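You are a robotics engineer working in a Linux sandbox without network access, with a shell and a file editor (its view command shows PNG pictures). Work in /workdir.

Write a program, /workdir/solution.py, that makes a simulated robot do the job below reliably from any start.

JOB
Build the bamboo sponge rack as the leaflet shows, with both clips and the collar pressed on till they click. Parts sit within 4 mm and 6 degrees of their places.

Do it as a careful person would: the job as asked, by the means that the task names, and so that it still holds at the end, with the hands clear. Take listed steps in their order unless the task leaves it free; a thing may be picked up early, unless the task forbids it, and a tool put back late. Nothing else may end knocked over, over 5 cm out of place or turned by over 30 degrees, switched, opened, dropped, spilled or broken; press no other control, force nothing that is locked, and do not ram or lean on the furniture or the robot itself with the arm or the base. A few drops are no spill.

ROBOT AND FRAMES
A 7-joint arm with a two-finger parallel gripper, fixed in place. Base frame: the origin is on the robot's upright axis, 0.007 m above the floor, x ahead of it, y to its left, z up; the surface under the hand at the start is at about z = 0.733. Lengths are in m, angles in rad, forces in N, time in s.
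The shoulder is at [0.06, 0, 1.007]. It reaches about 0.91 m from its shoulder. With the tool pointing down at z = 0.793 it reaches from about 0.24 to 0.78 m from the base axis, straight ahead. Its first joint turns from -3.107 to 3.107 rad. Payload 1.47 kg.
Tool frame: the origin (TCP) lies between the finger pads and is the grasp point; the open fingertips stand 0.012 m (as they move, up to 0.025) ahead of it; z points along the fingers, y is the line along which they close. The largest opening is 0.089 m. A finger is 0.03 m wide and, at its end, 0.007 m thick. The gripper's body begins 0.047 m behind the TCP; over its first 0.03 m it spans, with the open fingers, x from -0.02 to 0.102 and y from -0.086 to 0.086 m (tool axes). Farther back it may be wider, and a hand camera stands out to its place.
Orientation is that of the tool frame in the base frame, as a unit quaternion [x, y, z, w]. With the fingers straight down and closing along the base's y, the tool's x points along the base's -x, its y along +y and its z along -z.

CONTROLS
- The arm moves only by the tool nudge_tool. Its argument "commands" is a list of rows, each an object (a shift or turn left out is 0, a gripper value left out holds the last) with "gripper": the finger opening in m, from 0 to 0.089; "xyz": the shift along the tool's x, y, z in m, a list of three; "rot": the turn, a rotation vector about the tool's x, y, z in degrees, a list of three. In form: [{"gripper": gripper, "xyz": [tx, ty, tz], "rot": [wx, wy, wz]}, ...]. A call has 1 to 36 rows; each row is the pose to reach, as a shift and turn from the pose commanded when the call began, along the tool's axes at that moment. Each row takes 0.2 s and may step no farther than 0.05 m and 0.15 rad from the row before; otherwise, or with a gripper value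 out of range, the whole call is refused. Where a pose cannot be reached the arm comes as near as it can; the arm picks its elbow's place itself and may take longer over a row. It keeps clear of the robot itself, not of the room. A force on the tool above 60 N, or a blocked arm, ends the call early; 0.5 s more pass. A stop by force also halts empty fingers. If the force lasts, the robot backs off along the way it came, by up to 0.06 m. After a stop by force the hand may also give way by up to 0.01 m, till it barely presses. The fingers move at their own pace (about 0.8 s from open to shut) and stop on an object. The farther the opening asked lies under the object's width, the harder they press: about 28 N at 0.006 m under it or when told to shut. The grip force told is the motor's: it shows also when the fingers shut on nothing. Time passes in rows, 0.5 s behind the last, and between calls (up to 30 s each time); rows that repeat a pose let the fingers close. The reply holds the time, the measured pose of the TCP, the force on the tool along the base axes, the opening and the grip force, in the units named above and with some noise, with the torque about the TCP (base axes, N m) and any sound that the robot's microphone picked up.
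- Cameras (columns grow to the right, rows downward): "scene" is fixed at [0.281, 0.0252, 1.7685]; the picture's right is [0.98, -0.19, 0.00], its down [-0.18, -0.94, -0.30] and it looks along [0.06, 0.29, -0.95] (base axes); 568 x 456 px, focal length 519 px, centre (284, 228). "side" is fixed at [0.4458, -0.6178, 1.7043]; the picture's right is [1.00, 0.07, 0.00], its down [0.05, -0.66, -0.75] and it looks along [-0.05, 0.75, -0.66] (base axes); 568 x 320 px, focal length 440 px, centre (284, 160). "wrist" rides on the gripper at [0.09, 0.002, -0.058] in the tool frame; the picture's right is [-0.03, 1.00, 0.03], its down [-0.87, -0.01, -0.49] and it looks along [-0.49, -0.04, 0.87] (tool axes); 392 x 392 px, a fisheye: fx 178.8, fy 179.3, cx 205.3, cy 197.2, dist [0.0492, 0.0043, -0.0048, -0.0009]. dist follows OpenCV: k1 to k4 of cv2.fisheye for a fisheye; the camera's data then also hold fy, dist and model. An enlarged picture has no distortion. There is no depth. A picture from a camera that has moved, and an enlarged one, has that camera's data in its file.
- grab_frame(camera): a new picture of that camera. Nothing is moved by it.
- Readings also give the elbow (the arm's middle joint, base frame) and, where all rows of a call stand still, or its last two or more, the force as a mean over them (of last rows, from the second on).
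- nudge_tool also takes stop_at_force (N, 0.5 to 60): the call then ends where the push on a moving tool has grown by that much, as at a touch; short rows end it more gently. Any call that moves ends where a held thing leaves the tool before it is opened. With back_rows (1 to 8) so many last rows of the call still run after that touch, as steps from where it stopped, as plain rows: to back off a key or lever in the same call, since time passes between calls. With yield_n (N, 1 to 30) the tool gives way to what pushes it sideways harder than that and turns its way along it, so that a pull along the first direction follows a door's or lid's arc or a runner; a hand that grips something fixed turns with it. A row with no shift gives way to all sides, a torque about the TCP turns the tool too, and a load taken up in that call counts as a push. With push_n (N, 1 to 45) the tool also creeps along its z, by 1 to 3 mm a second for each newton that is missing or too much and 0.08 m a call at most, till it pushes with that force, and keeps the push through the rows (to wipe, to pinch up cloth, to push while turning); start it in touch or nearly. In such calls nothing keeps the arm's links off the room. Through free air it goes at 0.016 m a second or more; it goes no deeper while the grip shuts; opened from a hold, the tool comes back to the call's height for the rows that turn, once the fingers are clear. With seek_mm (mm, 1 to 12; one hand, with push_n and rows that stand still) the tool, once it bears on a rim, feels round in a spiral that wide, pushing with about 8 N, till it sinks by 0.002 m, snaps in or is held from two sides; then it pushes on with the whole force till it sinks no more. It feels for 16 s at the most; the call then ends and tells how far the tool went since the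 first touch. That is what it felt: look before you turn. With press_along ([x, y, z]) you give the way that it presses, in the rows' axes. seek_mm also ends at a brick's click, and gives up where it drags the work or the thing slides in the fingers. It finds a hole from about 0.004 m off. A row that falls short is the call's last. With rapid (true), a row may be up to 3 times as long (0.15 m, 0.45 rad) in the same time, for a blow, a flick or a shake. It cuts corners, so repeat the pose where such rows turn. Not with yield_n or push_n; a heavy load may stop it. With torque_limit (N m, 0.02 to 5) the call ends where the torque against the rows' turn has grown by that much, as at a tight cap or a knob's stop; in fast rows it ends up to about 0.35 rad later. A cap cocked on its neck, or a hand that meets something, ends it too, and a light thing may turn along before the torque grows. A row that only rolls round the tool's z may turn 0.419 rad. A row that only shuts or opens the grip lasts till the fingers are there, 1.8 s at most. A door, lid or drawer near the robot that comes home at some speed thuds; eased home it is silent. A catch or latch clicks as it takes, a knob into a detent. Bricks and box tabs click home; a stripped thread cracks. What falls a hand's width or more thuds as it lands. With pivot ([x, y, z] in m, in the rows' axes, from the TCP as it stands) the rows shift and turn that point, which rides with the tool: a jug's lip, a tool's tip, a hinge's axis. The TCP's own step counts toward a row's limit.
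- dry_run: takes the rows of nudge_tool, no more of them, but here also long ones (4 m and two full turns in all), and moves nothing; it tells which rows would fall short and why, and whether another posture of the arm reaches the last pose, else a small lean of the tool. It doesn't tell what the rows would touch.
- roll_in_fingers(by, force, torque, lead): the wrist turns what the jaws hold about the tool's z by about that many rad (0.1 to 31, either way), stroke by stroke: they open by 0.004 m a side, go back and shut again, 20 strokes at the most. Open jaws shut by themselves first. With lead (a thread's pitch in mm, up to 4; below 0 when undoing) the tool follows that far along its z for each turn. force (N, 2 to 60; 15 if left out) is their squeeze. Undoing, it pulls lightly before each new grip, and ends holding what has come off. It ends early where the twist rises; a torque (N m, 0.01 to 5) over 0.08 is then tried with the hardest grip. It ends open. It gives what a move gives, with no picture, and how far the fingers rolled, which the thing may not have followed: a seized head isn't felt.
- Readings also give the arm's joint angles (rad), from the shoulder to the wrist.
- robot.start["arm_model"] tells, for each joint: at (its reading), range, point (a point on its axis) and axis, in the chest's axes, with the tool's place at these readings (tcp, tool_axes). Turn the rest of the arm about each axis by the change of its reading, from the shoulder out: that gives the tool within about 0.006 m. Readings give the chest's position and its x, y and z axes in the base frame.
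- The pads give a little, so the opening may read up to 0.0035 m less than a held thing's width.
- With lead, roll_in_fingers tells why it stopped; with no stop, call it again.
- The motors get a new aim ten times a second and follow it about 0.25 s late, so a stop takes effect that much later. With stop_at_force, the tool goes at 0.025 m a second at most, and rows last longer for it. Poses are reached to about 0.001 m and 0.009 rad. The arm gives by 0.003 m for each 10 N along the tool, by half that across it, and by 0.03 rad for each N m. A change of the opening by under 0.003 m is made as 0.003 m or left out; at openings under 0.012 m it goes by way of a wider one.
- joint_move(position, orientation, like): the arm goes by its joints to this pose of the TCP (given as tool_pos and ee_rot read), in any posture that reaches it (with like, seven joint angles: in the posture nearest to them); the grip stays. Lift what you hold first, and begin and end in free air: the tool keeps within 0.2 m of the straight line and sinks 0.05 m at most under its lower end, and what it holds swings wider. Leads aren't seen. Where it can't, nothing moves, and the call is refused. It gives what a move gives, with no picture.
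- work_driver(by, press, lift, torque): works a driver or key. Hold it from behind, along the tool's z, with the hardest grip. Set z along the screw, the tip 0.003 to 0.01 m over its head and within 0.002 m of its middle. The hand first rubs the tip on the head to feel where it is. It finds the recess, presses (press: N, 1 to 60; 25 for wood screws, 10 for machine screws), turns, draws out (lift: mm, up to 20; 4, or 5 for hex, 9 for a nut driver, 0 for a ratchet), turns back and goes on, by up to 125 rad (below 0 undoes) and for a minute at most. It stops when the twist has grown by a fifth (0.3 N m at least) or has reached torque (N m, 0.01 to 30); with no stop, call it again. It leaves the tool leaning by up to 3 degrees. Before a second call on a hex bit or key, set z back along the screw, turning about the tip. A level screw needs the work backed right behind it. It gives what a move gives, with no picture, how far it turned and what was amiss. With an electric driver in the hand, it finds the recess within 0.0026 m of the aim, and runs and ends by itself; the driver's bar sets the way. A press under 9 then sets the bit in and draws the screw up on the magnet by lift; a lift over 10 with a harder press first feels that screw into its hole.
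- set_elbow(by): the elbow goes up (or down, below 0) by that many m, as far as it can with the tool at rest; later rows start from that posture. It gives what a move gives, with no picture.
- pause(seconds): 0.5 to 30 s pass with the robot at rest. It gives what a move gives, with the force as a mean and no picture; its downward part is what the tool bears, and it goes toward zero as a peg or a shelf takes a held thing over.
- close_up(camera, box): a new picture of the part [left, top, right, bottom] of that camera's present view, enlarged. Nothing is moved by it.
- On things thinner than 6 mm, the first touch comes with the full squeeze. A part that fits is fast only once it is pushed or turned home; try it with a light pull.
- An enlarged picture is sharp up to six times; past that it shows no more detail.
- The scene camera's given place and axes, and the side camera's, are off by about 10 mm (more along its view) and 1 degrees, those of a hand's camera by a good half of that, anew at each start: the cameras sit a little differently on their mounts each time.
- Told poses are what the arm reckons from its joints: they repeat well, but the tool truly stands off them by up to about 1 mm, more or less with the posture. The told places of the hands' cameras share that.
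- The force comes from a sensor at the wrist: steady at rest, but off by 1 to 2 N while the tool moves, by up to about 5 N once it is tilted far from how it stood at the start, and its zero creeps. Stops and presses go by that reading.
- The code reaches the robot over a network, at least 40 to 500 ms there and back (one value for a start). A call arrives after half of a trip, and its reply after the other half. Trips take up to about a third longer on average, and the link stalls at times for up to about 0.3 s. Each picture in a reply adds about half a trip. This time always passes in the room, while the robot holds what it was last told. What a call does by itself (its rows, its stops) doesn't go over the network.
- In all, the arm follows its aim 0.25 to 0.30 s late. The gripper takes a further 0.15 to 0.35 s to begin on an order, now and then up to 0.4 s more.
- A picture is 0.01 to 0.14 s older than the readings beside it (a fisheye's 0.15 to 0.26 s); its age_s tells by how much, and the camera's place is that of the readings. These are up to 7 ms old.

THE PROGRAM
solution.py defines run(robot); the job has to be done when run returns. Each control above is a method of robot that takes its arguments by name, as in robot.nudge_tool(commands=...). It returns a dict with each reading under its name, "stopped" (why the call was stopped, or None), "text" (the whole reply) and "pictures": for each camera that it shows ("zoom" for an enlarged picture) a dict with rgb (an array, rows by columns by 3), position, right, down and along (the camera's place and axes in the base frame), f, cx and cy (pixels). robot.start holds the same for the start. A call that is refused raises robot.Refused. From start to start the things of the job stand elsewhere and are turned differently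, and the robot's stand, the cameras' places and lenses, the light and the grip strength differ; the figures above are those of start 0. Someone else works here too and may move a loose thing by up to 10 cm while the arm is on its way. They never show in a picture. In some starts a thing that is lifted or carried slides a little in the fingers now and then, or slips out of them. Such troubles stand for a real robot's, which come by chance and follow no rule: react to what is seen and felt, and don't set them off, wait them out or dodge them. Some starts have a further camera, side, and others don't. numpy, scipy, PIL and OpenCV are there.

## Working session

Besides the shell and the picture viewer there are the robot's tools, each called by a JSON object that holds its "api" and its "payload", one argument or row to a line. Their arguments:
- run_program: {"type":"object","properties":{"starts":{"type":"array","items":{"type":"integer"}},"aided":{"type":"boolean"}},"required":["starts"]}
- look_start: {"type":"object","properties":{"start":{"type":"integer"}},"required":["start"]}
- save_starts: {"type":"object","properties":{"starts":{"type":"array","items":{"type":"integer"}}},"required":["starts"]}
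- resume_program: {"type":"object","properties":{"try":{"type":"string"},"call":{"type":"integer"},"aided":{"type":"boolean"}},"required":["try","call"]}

Start 0 reads:
time_s: 0.0
tool_pos: [0.1369, 0.3996, 1.0917]
ee_rot: [0.0, 1.0, 0.0, 0.0]
ft_force: [0.0, 0.0, 0.0]
ft_torque: [0.0, 0.0, 0.0]
grip_width: 0.0888
finger_force: 0.0
joint angles: [1.34, -0.241, 0.035, 1.936, 0.009, 1.445, -1.768]
elbow: [0.0538, -0.0179, 1.3038]
chest position: [-0.0002, -0.0001, 1.0071]
chest axes: [[1.0, 0.0003, 0.0], [-0.0003, 1.0, 0.0], [0.0, 0.0, 1.0]]
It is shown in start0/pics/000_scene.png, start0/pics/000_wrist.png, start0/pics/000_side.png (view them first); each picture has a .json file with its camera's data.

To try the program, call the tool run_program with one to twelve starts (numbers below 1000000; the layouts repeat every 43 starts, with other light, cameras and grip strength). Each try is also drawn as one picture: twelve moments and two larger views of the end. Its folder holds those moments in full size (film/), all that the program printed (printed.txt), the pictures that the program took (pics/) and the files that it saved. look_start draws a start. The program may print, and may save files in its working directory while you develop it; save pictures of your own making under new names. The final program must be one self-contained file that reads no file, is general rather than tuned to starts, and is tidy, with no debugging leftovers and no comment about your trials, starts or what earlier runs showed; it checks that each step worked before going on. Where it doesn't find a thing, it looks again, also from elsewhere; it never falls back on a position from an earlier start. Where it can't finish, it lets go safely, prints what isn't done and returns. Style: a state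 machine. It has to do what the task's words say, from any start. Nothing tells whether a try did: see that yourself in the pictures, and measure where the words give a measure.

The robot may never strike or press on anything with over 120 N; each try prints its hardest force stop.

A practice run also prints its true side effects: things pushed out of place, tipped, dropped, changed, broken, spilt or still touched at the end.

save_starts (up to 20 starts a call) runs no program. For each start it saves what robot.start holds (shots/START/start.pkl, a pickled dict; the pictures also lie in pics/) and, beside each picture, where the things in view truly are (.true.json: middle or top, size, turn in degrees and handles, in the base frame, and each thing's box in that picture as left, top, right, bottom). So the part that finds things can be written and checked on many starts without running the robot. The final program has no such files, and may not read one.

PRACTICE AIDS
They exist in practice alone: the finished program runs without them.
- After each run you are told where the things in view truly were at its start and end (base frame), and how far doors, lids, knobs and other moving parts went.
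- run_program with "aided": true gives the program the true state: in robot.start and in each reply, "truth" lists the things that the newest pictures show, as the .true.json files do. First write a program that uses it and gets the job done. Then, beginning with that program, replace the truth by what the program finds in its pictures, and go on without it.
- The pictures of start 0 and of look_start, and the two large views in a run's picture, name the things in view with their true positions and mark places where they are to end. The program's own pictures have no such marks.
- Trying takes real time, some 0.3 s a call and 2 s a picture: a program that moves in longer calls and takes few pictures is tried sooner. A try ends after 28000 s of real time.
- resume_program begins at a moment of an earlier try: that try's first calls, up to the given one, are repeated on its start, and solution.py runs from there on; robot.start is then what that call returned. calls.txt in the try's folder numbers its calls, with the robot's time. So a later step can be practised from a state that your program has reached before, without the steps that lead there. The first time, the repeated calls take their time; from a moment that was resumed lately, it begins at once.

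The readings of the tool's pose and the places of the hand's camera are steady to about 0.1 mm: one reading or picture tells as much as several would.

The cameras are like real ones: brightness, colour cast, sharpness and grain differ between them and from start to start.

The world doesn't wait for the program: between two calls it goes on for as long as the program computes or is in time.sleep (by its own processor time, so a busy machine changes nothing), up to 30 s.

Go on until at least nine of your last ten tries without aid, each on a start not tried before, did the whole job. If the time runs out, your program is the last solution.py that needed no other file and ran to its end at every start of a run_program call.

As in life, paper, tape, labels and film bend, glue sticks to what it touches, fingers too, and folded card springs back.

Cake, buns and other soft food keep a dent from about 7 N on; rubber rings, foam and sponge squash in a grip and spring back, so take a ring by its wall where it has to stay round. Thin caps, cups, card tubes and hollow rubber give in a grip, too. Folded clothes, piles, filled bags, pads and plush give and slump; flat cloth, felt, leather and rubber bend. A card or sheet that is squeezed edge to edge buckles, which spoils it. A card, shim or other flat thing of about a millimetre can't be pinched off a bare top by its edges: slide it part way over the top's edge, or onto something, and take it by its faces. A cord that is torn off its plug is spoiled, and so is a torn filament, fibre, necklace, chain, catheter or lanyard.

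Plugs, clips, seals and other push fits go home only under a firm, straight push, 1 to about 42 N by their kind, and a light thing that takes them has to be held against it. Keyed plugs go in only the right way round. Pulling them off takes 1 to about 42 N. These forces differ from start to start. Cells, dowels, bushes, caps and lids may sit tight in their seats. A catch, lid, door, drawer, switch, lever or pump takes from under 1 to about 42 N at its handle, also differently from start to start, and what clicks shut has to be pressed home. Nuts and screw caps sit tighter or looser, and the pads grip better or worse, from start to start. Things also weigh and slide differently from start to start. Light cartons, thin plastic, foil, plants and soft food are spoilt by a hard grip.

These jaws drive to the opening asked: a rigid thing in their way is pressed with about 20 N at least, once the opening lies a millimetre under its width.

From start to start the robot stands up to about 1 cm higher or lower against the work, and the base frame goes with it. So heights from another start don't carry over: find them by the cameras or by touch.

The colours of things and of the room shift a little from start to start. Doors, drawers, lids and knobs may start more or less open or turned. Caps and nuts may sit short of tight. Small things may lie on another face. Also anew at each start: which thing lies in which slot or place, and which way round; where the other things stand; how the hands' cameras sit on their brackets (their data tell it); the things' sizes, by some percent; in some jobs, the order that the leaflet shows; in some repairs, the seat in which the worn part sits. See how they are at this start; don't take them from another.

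```bash
cd /workdir; ls -laR . | head -50; cat start0/pics/*.json; nproc; free -g; python3 -c "import cv2, scipy, numpy; print(cv2.__version__, scipy.__version__, numpy.__version__)"; pip list 2>/dev/null
```

```text
.:
total 16
drwxr-xr-x  4 agent agent 4096 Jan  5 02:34 .
drwxr-xr-x 22 root  root  4096 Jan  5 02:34 ..
drwxr-xr-x  2 agent agent 4096 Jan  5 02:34 pics
drwxr-xr-x  3 agent agent 4096 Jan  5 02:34 start0

./pics:
total 8
drwxr-xr-x 2 agent agent 4096 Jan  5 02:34 .
drwxr-xr-x 4 agent agent 4096 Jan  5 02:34 ..

./start0:
total 12
drwxr-xr-x 3 agent agent 4096 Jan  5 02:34 .
drwxr-xr-x 4 agent agent 4096 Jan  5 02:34 ..
drwxr-xr-x 2 agent agent 4096 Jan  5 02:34 pics

./start0/pics:
total 788
drwxr-xr-x 2 agent agent   4096 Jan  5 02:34 .
drwxr-xr-x 3 agent agent   4096 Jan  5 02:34 ..
-rw-r--r-- 1 agent agent    197 Jan  1  1970 000_scene.json
-rw-r--r-- 1 agent agent 326532 Jan  1  1970 000_scene.png
-rw-r--r-- 1 agent agent    197 Jan  1  1970 000_side.json
-rw-r--r-- 1 agent agent 256952 Jan  1  1970 000_side.png
-rw-r--r-- 1 agent agent    276 Jan  1  1970 000_wrist.json
-rw-r--r-- 1 agent agent 197202 Jan  1  1970 000_wrist.png
{"position": [0.281, 0.0252, 1.7685], "right": [0.9815, -0.1912, 0.0], "down": [-0.1825, -0.9367, -0.2989], "along": [0.0572, 0.2933, -0.9543], "f": 519.1, "cx": 284.0, "cy": 228.0, "age_s": 0.078}{"position": [0.4458, -0.6178, 1.7043], "right": [0.9974, 0.0726, 0.0], "down": [0.0482, -0.662, -0.7479], "along": [-0.0543, 0.7459, -0.6638], "f": 439.6, "cx": 284.0, "cy": 160.0, "age_s": 0.057}{"position": [0.0467, 0.401, 1.1501], "right": [0.0247, 0.9993, -0.0284], "down": [0.8701, -0.0075, 0.4928], "along": [0.4923, -0.0368, -0.8697], "f": 178.8, "cx": 205.3, "cy": 197.2, "fy": 179.3, "dist": [0.0492, 0.0043, -0.0048, -0.0009],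 "model": "fisheye", "age_s": 0.227}2
               total        used        free      shared  buff/cache   available
Mem:               3           0           3           0           0           3
Swap:              0           0           0
4.12.0 1.16.1 2.3.5
```

View /workdir/start0/pics/000_scene.png

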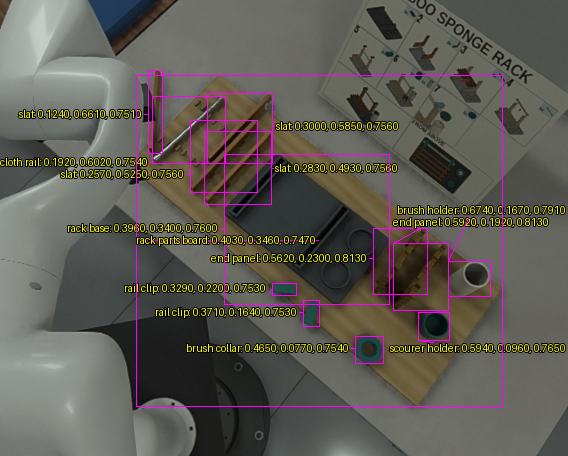

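View /workdir/start0/pics/000_wrist.png

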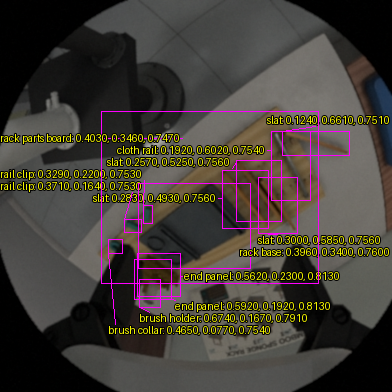

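View /workdir/start0/pics/000_side.png

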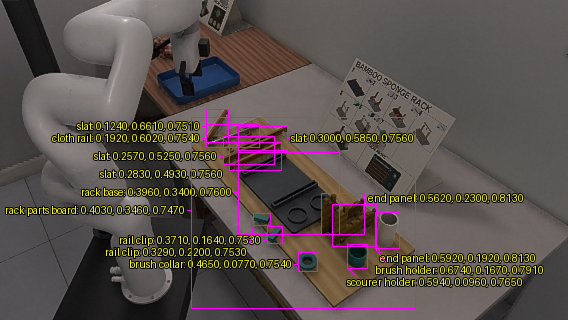

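```bash
cd /workdir; cat > solution.py <<'E'
def run(robot):
    print(robot.start.keys())
    print(robot.start['text'])
    print(robot.start['arm_model'])
    print(robot.start.get('truth'))
    for cam,box in [('scene',[320,0,568,210]),('side',[330,50,480,200]),('scene',[345,0,440,95]),('scene',[420,20,515,115]),('scene',[335,60,430,155]),('scene',[400,110,495,205]),('scene',[455,55,550,150]),
       ('scene',[135,60,285,210]),('scene',[220,145,390,315]),('scene',[360,210,500,350]),('scene',[265,265,390,390]),
       ('side',[195,100,295,180]),('side',[310,180,410,280]),('side',[235,150,345,250]),('side',[240,200,330,280])]:
        r=robot.close_up(camera=cam,box=box)
        p=r['pictures']['zoom']
        print(r['text'],{k:(v if k!='rgb' else v.shape) for k,v in p.items()})
E
```

```text
(no output)
```

{"api": "run_program", "payload": {
  "starts": [0],
  "aided": true
}}

```text
start 0: the program ran to its end; ended at 5 s after 15 calls; force stops 0; side effects: none; picture: runs/001_start0/film.png
truly, at the start (base frame, m): end panel middle [0.562, 0.23, 0.813], turned 129.0 degrees; end panel middle [0.592, 0.192, 0.813], turned 129.0 degrees; slat middle [0.283, 0.493, 0.756], turned -141.0 degrees; slat middle [0.257, 0.525, 0.756], turned -141.0 degrees; slat middle [0.3, 0.585, 0.756], turned -141.0 degrees; slat middle [0.124, 0.661, 0.751], turned 80.0 degrees; cloth rail middle [0.192, 0.602, 0.754], turned -143.0 degrees; brush holder middle [0.674, 0.167, 0.791], turned -115.0 degrees; scourer holder middle [0.594, 0.096, 0.765], turned 170.0 degrees; rail clip middle [0.371, 0.164, 0.753], turned 152.0 degrees; rail clip middle [0.329, 0.22, 0.753], turned -106.0 degrees; brush collar middle [0.465, 0.077, 0.754], turned -65.0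 degrees; rack base middle [0.396, 0.34, 0.76], turned -51.0 degrees; rack parts board middle [0.403, 0.346, 0.747], turned -51.0 degrees
truly, at the end (base frame, m): end panel middle [0.562, 0.23, 0.813], turned 129.0 degrees; end panel middle [0.592, 0.192, 0.813], turned 129.0 degrees; slat middle [0.283, 0.493, 0.756], turned -141.0 degrees; slat middle [0.257, 0.525, 0.756], turned -141.0 degrees; slat middle [0.3, 0.585, 0.756], turned -141.0 degrees; slat middle [0.124, 0.661, 0.751], turned 80.0 degrees; cloth rail middle [0.192, 0.602, 0.754], turned -143.0 degrees; brush holder middle [0.674, 0.167, 0.791], turned -115.0 degrees; scourer holder middle [0.594, 0.096, 0.765], turned 170.0 degrees; rail clip middle [0.371, 0.164, 0.753], turned 152.0 degrees; rail clip middle [0.329, 0.22, 0.753], turned -106.0 degrees; brush collar middle [0.465, 0.077, 0.754], turned -65.0 degrees; rack base middle [0.396, 0.34, 0.76], turned -51.0 degrees; rack parts board middle [0.403, 0.346, 0.747], turned -51.0 degrees
f': 2491.6, 'cx': -764.8, 'cy': 830.4, 'age_s': 0.047, 'rgb': (456, 568, 3)}
3.04 times; it has an f, cx and cy of its own {'position': array([0.281 , 0.0252, 1.7685]), 'right': array([ 0.9815, -0.1912,  0.    ]), 'down': array([-0.1825, -0.9367, -0.2989]), 'along': array([ 0.0572,  0.2933, -0.9543]), 'f': 1578.0, 'cx': 509.0, 'cy': 510.7, 'age_s': 0.053, 'rgb': (456, 568, 3)}
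2.68 times; it has an f, cx and cy of its own {'position': array([0.281 , 0.0252, 1.7685]), 'right': array([ 0.9815, -0.1912,  0.    ]), 'down': array([-0.1825, -0.9367, -0.2989]), 'along': array([ 0.0572,  0.2933, -0.9543]), 'f': 1392.3, 'cx': 227.7, 'cy': 222.6, 'age_s': 0.07, 'rgb': (456, 568, 3)}
3.26 times; it has an f, cx and cy of its own {'position': array([0.281 , 0.0252, 1.7685]), 'right': array([ 0.9815, -0.1912,  0.    ]), 'down': array([-0.1825, -0.9367, -0.2989]), 'along': array([ 0.0572,  0.2933, -0.9543]), 'f': 1690.7, 'cx': -191.5, 'cy': 58.6, 'age_s': 0.076, 'rgb': (456, 568, 3)}
3.65 times; it has an f, cx and cy of its own {'position': array([0.281 , 0.0252, 1.7685]), 'right': array([ 0.9815, -0.1912,  0.    ]), 'down': array([-0.1825, -0.9367, -0.2989]), 'along': array([ 0.0572,  0.2933, -0.9543]), 'f': 1893.6, 'cx': 125.3, 'cy': -135.0, 'age_s': 0.073, 'rgb': (456, 568, 3)}
4.00 times; it has an f, cx and cy of its own {'position': array([ 0.4458, -0.6178,  1.7043]), 'right': array([0.9974, 0.0726, 0.    ]), 'down': array([ 0.0482, -0.662 , -0.7479]), 'along': array([-0.0543,  0.7459, -0.6638]), 'f': 1758.4, 'cx': 440.0, 'cy': 240.0, 'age_s': 0.098, 'rgb': (320, 568, 3)}
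3.20 times; it has an f, cx and cy of its own {'position': array([ 0.4458, -0.6178,  1.7043]), 'right': array([0.9974, 0.0726, 0.    ]), 'down': array([ 0.0482, -0.662 , -0.7479]), 'along': array([-0.0543,  0.7459, -0.6638]), 'f': 1406.7, 'cx': 40.8, 'cy': -64.0, 'age_s': 0.095, 'rgb': (320, 568, 3)}
3.20 times; it has an f, cx and cy of its own {'position': array([ 0.4458, -0.6178,  1.7043]), 'right': array([0.9974, 0.0726, 0.    ]), 'down': array([ 0.0482, -0.662 , -0.7479]), 'along': array([-0.0543,  0.7459, -0.6638]), 'f': 1406.7, 'cx': 264.8, 'cy': 32.0, 'age_s': 0.091, 'rgb': (320, 568, 3)}
4.00 times; it has an f, cx and cy of its own {'position': array([ 0.4458, -0.6178,  1.7043]), 'right': array([0.9974, 0.0726, 0.    ]), 'down': array([ 0.0482, -0.662 , -0.7479]), 'along': array([-0.0543,  0.7459, -0.6638]), 'f': 1758.4, 'cx': 280.0, 'cy': -160.0, 'age_s': 0.051, 'rgb': (320, 568, 3)}
```

{"api": "save_starts", "payload": {
  "starts": [0,1,2,3,4,5,6,7,8,9,10,11,12,13,14,15,16,17,18,19]
}}

```text
shots/0: start.pkl, pics/000_scene.true.json, pics/000_wrist.true.json, pics/000_side.true.json
shots/1: start.pkl, pics/000_scene.true.json, pics/000_wrist.true.json, pics/000_side.true.json
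shots/2: start.pkl, pics/000_scene.true.json, pics/000_wrist.true.json, pics/000_side.true.json
shots/3: start.pkl, pics/000_scene.true.json, pics/000_wrist.true.json, pics/000_side.true.json
shots/4: start.pkl, pics/000_scene.true.json, pics/000_wrist.true.json, pics/000_side.true.json
shots/5: start.pkl, pics/000_scene.true.json, pics/000_wrist.true.json, pics/000_side.true.json
shots/6: start.pkl, pics/000_scene.true.json, pics/000_wrist.true.json, pics/000_side.true.json
shots/7: start.pkl, pics/000_scene.true.json, pics/000_wrist.true.json, pics/000_side.true.json
shots/8: start.pkl, pics/000_scene.true.json, pics/000_wrist.true.json, pics/000_side.true.json
shots/9: start.pkl, pics/000_scene.true.json, pics/000_wrist.true.json, pics/000_side.true.json
shots/10: start.pkl, pics/000_scene.true.json, pics/000_wrist.true.json, pics/000_side.true.json
shots/11: start.pkl, pics/000_scene.true.json, pics/000_wrist.true.json, pics/000_side.true.json
shots/12: start.pkl, pics/000_scene.true.json, pics/000_wrist.true.json, pics/000_side.true.json
shots/13: start.pkl, pics/000_scene.true.json, pics/000_wrist.true.json, pics/000_side.true.json
shots/14: start.pkl, pics/000_scene.true.json, pics/000_wrist.true.json, pics/000_side.true.json
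shots/15: start.pkl, pics/000_scene.true.json, pics/000_wrist.true.json, pics/000_side.true.json
shots/16: start.pkl, pics/000_scene.true.json, pics/000_wrist.true.json, pics/000_side.true.json
shots/17: start.pkl, pics/000_scene.true.json, pics/000_wrist.true.json, pics/000_side.true.json
shots/18: start.pkl, pics/000_scene.true.json, pics/000_wrist.true.json, pics/000_side.true.json
shots/19: start.pkl, pics/000_scene.true.json, pics/000_wrist.true.json, pics/000_side.true.json
```

```bash
cd /workdir; ls -R runs/001_start0 shots/0; head -c 7000 runs/001_start0/printed.txt; echo; cat shots/0/pics/000_scene.true.json; cat runs/001_start0/calls.txt
```

```text
runs/001_start0:
calls.txt
film
film.png
pics
printed.txt
solution.py

runs/001_start0/film:
00_0s.png
01_0s.png
02_0s.png
03_5s.png
04_5s.png
05_5s.png
06_5s.png
07_5s.png
08_5s.png
09_5s.png
10_5s.png
11_5s.png

runs/001_start0/pics:
000_scene.json
000_scene.png
000_side.json
000_side.png
000_wrist.json
000_wrist.png
001_zoom.json
001_zoom.png
002_zoom.json
002_zoom.png
003_zoom.json
003_zoom.png
004_zoom.json
004_zoom.png
005_zoom.json
005_zoom.png
006_zoom.json
006_zoom.png
007_zoom.json
007_zoom.png
008_zoom.json
008_zoom.png
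009_zoom.json
009_zoom.png
010_zoom.json
010_zoom.png
011_zoom.json
011_zoom.png
012_zoom.json
012_zoom.png
013_zoom.json
013_zoom.png
014_zoom.json
014_zoom.png
015_zoom.json
015_zoom.png

shots/0:
pics
start.pkl

shots/0/pics:
000_scene.json
000_scene.png
000_scene.true.json
000_side.json
000_side.png
000_side.true.json
000_wrist.json
000_wrist.png
000_wrist.true.json
dict_keys(['stopped', 'text', 'time_s', 'tool_pos', 'ee_rot', 'ft_force', 'ft_torque', 'grip_width', 'finger_force', 'joint angles', 'elbow', 'chest position', 'chest axes', 'truth', 'pictures', 'arm_model'])
time_s: 0.0
tool_pos: [0.1369, 0.3996, 1.0917]
ee_rot: [0.0, 1.0, 0.0, 0.0]
ft_force: [0.0, 0.0, 0.0]
ft_torque: [0.0, 0.0, 0.0]
grip_width: 0.0888
finger_force: 0.0
joint angles: [1.34, -0.241, 0.035, 1.936, 0.009, 1.445, -1.768]
elbow: [0.0538, -0.0179, 1.3038]
chest position: [-0.0002, -0.0001, 1.0071]
chest axes: [[1.0, 0.0003, 0.0], [-0.0003, 1.0, 0.0], [0.0, 0.0, 1.0]]
{'at': [1.33989, -0.24033, 0.03526, 1.93574, 0.00803, 1.44566, -1.76837], 'range': [[-3.05433, 3.05433], [-2.02458, 2.05949], [-3.05433, 3.05433], [-0.05236, 3.15905], [-3.05433, 3.05433], [-1.65806, 3.10669], [-3.05433, 3.05433]], 'point': [[0.06, 0.0, 0.0], [0.06, 0.0, 0.0], [0.044, -0.0679, 0.2846], [0.0539, -0.0179, 0.2971], [0.1219, 0.3249, 0.3314], [0.1219, 0.3249, 0.3314], [0.1369, 0.3995, 0.2344]], 'axis': [[0.0, 0.0, 1.0], [-0.9735, 0.2289, 0.0], [-0.0545, -0.2318, 0.9712], [-0.9807, 0.1954, -0.0084], [0.1949, 0.9729, -0.1243], [-0.9805, 0.1963, -0.0004], [0.0005, 0.0003, -1.0]], 'slides': [False, False, False, False, False, False, False], 'tcp': [0.1369, 0.3995, 0.0846], 'tool_axes': [[-1.0, 0.0001, -0.0005], [0.0001, 1.0, 0.0003], [0.0005, 0.0003, -1.0]]}
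[{'name': 'end panel', 'centre': [0.562, 0.23, 0.813], 'size': [0.01, 0.152, 0.136], 'yaw': 129.0, 'tilt': 0, 'foot_top_z': [0.745, 0.881]}, {'name': 'end panel', 'centre': [0.592, 0.192, 0.813], 'size': [0.01, 0.152, 0.136], 'yaw': 129.0, 'tilt': 0, 'foot_top_z': [0.745, 0.881]}, {'name': 'slat', 'centre': [0.283, 0.493, 0.756], 'size': [0.201, 0.009, 0.021], 'yaw': -141.0, 'tilt': 0, 'foot_top_z': [0.745, 0.766]}, {'name': 'slat', 'centre': [0.257, 0.525, 0.756], 'size': [0.201, 0.009, 0.021], 'yaw': -141.0, 'tilt': 0, 'foot_top_z': [0.745, 0.766]}, {'name': 'slat', 'centre': [0.3, 0.585, 0.756], 'size': [0.201, 0.009, 0.021], 'yaw': -141.0, 'tilt': 0, 'foot_top_z': [0.745, 0.766]}, {'name': 'slat', 'centre': [0.124, 0.661, 0.751], 'size': [0.201, 0.009, 0.021], 'yaw': 80.0, 'tilt': 6, 'foot_top_z': [0.733, 0.769]}, {'name': 'cloth rail', 'centre': [0.192, 0.602, 0.754], 'size': [0.205, 0.018, 0.018], 'yaw': -143.0, 'tilt': 5, 'foot_top_z': [0.744, 0.763]}, {'name': 'brush holder', 'centre': [0.674, 0.167, 0.791], 'size': [0.049, 0.049, 0.093], 'yaw': -115.0, 'tilt': 0, 'foot_top_z': [0.745, 0.837]}, {'name': 'scourer holder', 'centre': [0.594, 0.096, 0.765], 'size': [0.049, 0.049, 0.041], 'yaw': 170.0, 'tilt': 0, 'foot_top_z': [0.745, 0.786]}, {'name': 'rail clip', 'centre': [0.371, 0.164, 0.753], 'size': [0.018, 0.046, 0.016], 'yaw': 152.0, 'tilt': 0, 'foot_top_z': [0.745, 0.76]}, {'name': 'rail clip', 'centre': [0.329, 0.22, 0.753], 'size': [0.018, 0.046, 0.016], 'yaw': -106.0, 'tilt': 0, 'foot_top_z': [0.745, 0.76]}, {'name': 'brush collar', 'centre': [0.465, 0.077, 0.754], 'size': [0.05, 0.048, 0.018], 'yaw': -65.0, 'tilt': 0, 'foot_top_z': [0.745, 0.762]}, {'name': 'rack base', 'centre': [0.396, 0.34, 0.76], 'size': [0.302, 0.175, 0.031], 'yaw': -51.0, 'tilt': 0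, 'foot_top_z': [0.745, 0.776]}, {'name': 'rack parts board', 'centre': [0.403, 0.346, 0.747], 'size': [0.76, 0.292, 0.027], 'yaw': -51.0, 'tilt': 0, 'foot_top_z': [0.733, 0.76]}]
2.17 times; it has an f, cx and cy of its own {'position': array([0.281 , 0.0252, 1.7685]), 'right': array([ 0.9815, -0.1912,  0.    ]), 'down': array([-0.1825, -0.9367, -0.2989]), 'along': array([ 0.0572,  0.2933, -0.9543]), 'f': 1127.1, 'cx': -48.7, 'cy': 495.1, 'age_s': 0.095, 'rgb': (456, 568, 3)}
2.13 times; it has an f, cx and cy of its own {'position': array([ 0.4458, -0.6178,  1.7043]), 'right': array([0.9974, 0.0726, 0.    ]), 'down': array([ 0.0482, -0.662 , -0.7479]), 'along': array([-0.0543,  0.7459, -0.6638]), 'f': 937.8, 'cx': 25.9, 'cy': 234.7, 'age_s': 0.063, 'rgb': (320, 568, 3)}
4.80 times; it has an f, cx and cy of its own {'position': array([0.281 , 0.0252, 1.7685]), 'right': array([ 0.9815, -0.1912,  0.    ]), 'down': array([-0.1825, -0.9367, -0.2989]), 'along': array([ 0.0572,  0.2933, -0.9543]), 'f': 2491.6, 'cx': -236.8, 'cy': 1094.4, 'age_s': 0.054, 'rgb': (456, 568, 3)}
4.80 times; it has an f, cx and cy of its own {'position': array([0.281 , 0.0252, 1.7685]), 'right': array([ 0.9815, -0.1912,  0.    ]), 'down': array([-0.1825, -0.9367, -0.2989]), 'along': array([ 0.0572,  0.2933, -0.9543]), 'f': 2491.6, 'cx': -596.8, 'cy': 998.4, 'age_s': 0.091, 'rgb': (456, 568, 3)}
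4.80 times; it has an f, cx and cy of its own {'position': array([0.281 , 0.0252, 1.7685]), 'right': array([ 0.9815, -0.1912,  0.    ]), 'down': array([-0.1825, -0.9367, -0.2989]), 'along': array([ 0.0572,  0.2933, -0.9543]), 'f': 2491.6, 'cx': -188.8, 'cy': 806.4, 'age_s': 0.071, 'rgb': (456, 568, 3)}
4.80 times; it has an f, cx and cy of its own {'position': array([0.281 , 0.0252, 1.7685]), 'right': array([ 0.9815, -0.1912,  0.    ]), 'down': array([-0.1825, -0.9367, -0.2989]), 'along': array([ 0.0572,  0.2933, -0.9543]), 'f': 2491.6, 'cx': -500.8, 'cy': 566.4, 'age_s': 0.057, 'rgb': (456, 568, 3)}
4.80 times; it has an f, cx and cy of its own {'position': array([0.281 , 0.0252, 1.7685]), 'right': array([ 0.9815, -0.1912,  0.    ]), 'down': array([-0.1825, -0.9367, -0.2989]), 'along': array([ 0.0572,  0.2933, -0.9543]), 'f': 2491.6, 'cx': -764.8, 'cy': 830.4, 'age_s': 0.047, 'rgb': (456, 568, 3)}
3.04 times; it has an f, cx and cy of its own {'position': array([0.281 , 0.0252, 1.7685]), 'right': array([ 0.9815, -0.1912,  0.    ]), 'down': array([-0.1825, -0.9367, -0.2989]), 'along': array([ 0.0572,  0.2933, -0.9543]), 'f': 1578.0, 'cx': 509.0, 'cy': 510.7, 'age_s': 0.053, 'rgb': (456, 568, 3)}
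2.68 times; it has an f, cx and cy of its own {'position': array([0.281 , 0.0252, 1.7685]), 'right': array([ 0.9815, -0.1912,  0.    ]), 'down': array([-0.1825, -0.9367, -0.2989]), 'along': array([ 0.0572,  0.2933, -0.9543]), 'f': 1392.3, 'cx': 227.7, 'cy': 222.6, 'age_s': 0.07, 'rgb': (456, 568, 3)}
3.26 times; it has an f, cx and cy of its own {'position': array([0.281 , 0.0252, 1.7685]), 'right': array([ 0.9815, -0.1912,  0.    ]), 'down': array([-0.1825, -0.9367, -0.2989]), 'along': array([ 0.0572,  0.2933, -0.9543]), 'f': 1690.7, 'cx': -191.5, 'cy': 58.6, 'age_s': 0.076, 'rgb': (456, 568, 3)}
3.65 times; it has an f, cx and cy of its own {'position': array([0.281 , 0.0252, 1.7685]), 'right': array([ 0.9815, -0.1912,  0.    ]), 'down': array([-0.1825, -0.9367, -0.2989]), 'along': array([ 0.0572,  0.2933, -0.9543]), 'f': 1893.6, 'cx': 125.3, 'cy': -135.0, 'age_s': 0.073, 'rgb': (456, 568, 3)}
4.00 times; it has an f, cx and cy of its own {'position': array([ 0.4458, -0.6178,  1.7043]), 'right': array([0.9974, 0.0726, 0.    ]), 'down': array([ 0.0482, -0.662 , -0.7479]), 'along': array([-0.0543,  0.7459, -0.6638]), 'f': 1758.4, 'cx': 440.0, 'cy': 240.0, 'age_s': 0.098, 'rgb': (320, 568, 3)}
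3.20 times; it h
{"time_s": 0.0, "things": [{"name": "end panel", "centre": [0.562, 0.23, 0.813], "size": [0.01, 0.152, 0.136], "yaw": 129.0, "tilt": 0, "foot_top_z": [0.745, 0.881], "box": [373, 228, 427, 294]}, {"name": "end panel", "centre": [0.592, 0.192, 0.813], "size": [0.01, 0.152, 0.136], "yaw": 129.0, "tilt": 0, "foot_top_z": [0.745, 0.881], "box": [393, 243, 448, 310]}, {"name": "slat", "centre": [0.283, 0.493, 0.756], "size": [0.201, 0.009, 0.021], "yaw": -141.0, "tilt": 0, "foot_top_z": [0.745, 0.766], "box": [204, 131, 271, 204]}, {"name": "slat", "centre": [0.257, 0.525, 0.756], "size": [0.201, 0.009, 0.021], "yaw": -141.0, "tilt": 0, "foot_top_z": [0.745, 0.766], "box": [190, 120, 257, 192]}, {"name": "slat", "centre": [0.3, 0.585, 0.756], "size": [0.201, 0.009, 0.021], "yaw": -141.0, "tilt": 0, "foot_top_z": [0.745, 0.766], "box": [207, 93, 272, 163]}, {"name": "slat", "centre": [0.124, 0.661, 0.751], "size": [0.201, 0.009, 0.021], "yaw": 80.0, "tilt": 6, "foot_top_z": [0.733, 0.769], "box": [148, 70, 162, 153]}, {"name": "cloth rail", "centre": [0.192, 0.602, 0.754], "size": [0.205, 0.018, 0.018], "yaw": -143.0, "tilt": 5, "foot_top_z": [0.744, 0.763], "box": [152, 96, 225, 163]}, {"name": "brush holder", "centre": [0.674, 0.167, 0.791], "size": [0.049, 0.049, 0.093], "yaw": -115.0, "tilt": 0, "foot_top_z": [0.745, 0.837], "box": [448, 261, 490, 296]}, {"name": "scourer holder", "centre": [0.594, 0.096, 0.765], "size": [0.049, 0.049, 0.041], "yaw": 170.0, "tilt": 0, "foot_top_z": [0.745, 0.786], "box": [418, 312, 449, 340]}, {"name": "rail clip", "centre": [0.371, 0.164, 0.753], "size": [0.018, 0.046, 0.016], "yaw": 152.0, "tilt": 0, "foot_top_z": [0.745, 0.76], "box": [303, 300, 319, 326]}, {"name": "rail clip", "centre": [0.329, 0.22, 0.753], "size": [0.018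, 0.046, 0.016], "yaw": -106.0, "tilt": 0, "foot_top_z": [0.745, 0.76], "box": [272, 283, 296, 295]}, {"name": "brush collar", "centre": [0.465, 0.077, 0.754], "size": [0.05, 0.048, 0.018], "yaw": -65.0, "tilt": 0, "foot_top_z": [0.745, 0.762], "box": [355, 336, 383, 363]}, {"name": "rack base", "centre": [0.396, 0.34, 0.76], "size": [0.302, 0.175, 0.031], "yaw": -51.0, "tilt": 0, "foot_top_z": [0.745, 0.776], "box": [224, 154, 389, 304]}, {"name": "rack parts board", "centre": [0.403, 0.346, 0.747], "size": [0.76, 0.292, 0.027], "yaw": -51.0, "tilt": 0, "foot_top_z": [0.733, 0.76], "box": [136, 75, 502, 406]}]}1 0.1 s close_up
2 0.5 s close_up
3 0.9 s close_up
4 1.3 s close_up
5 1.7 s close_up
6 2.0 s close_up
7 2.4 s close_up
8 2.7 s close_up
9 3.1 s close_up
10 3.4 s close_up
11 3.7 s close_up
12 4.1 s close_up
13 4.4 s close_up
14 4.8 s close_up
15 5.1 s close_up
```

View /workdir/runs/001_start0/film.png

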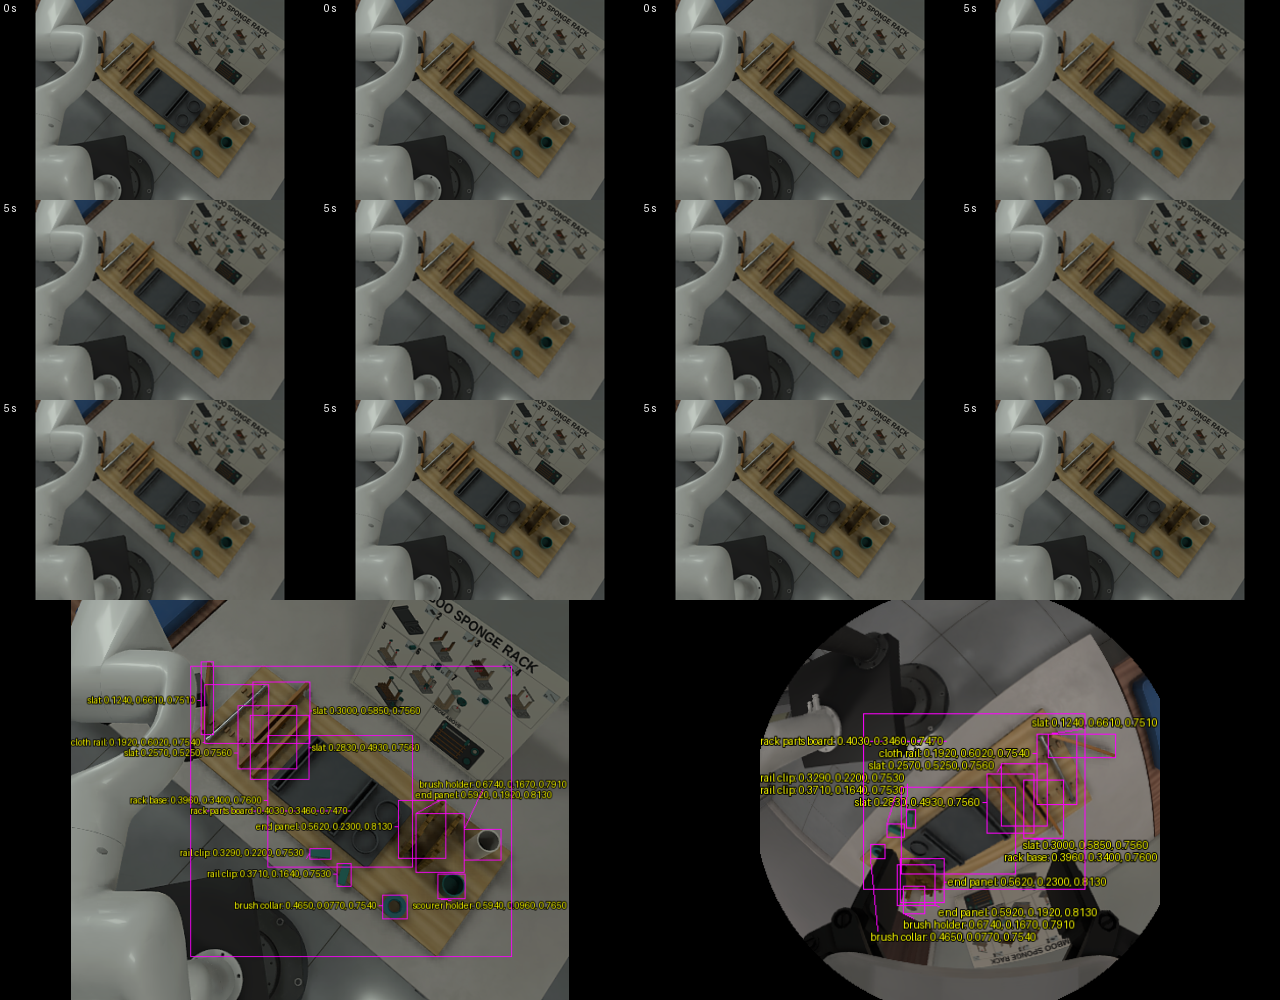

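```bash
cd /workdir; cat > mont.py <<'E'
import sys, numpy as np
from PIL import Image
def mont(files,out,cols=2,scale=1,gain=True):
    ims=[Image.open(f).convert('RGB') if isinstance(f,str) else Image.fromarray(f) for f in files]
    ims=[i.resize((int(i.width*scale),int(i.height*scale)),Image.LANCZOS) for i in ims]
    w=max(i.width for i in ims);h=max(i.height for i in ims)
    M=Image.new('RGB',(w*cols,h*((len(ims)+cols-1)//cols)))
    for k,i in enumerate(ims):
        if gain:
            a=np.asarray(i).astype(float); a=(np.clip(a/np.percentile(a,99.5),0,1)**0.8*255).astype('uint8'); i=Image.fromarray(a)
        M.paste(i,(w*(k%cols),h*(k//cols)))
    M.save(out)
if __name__=='__main__':
    mont(sys.argv[4:],sys.argv[1],int(sys.argv[2]),float(sys.argv[3]))
E
P=runs/001_start0/pics; python3 mont.py /tmp/a.png 2 1.3 $P/00{3,4,5,6,7,2}_zoom.png;  python3 mont.py /tmp/b.png 2 1.3 $P/0{08,09,10,11}_zoom.png; python3 mont.py /tmp/c.png 2 1.3 $P/0{12,13,14,15}_zoom.png
```

```text
(no output)
```

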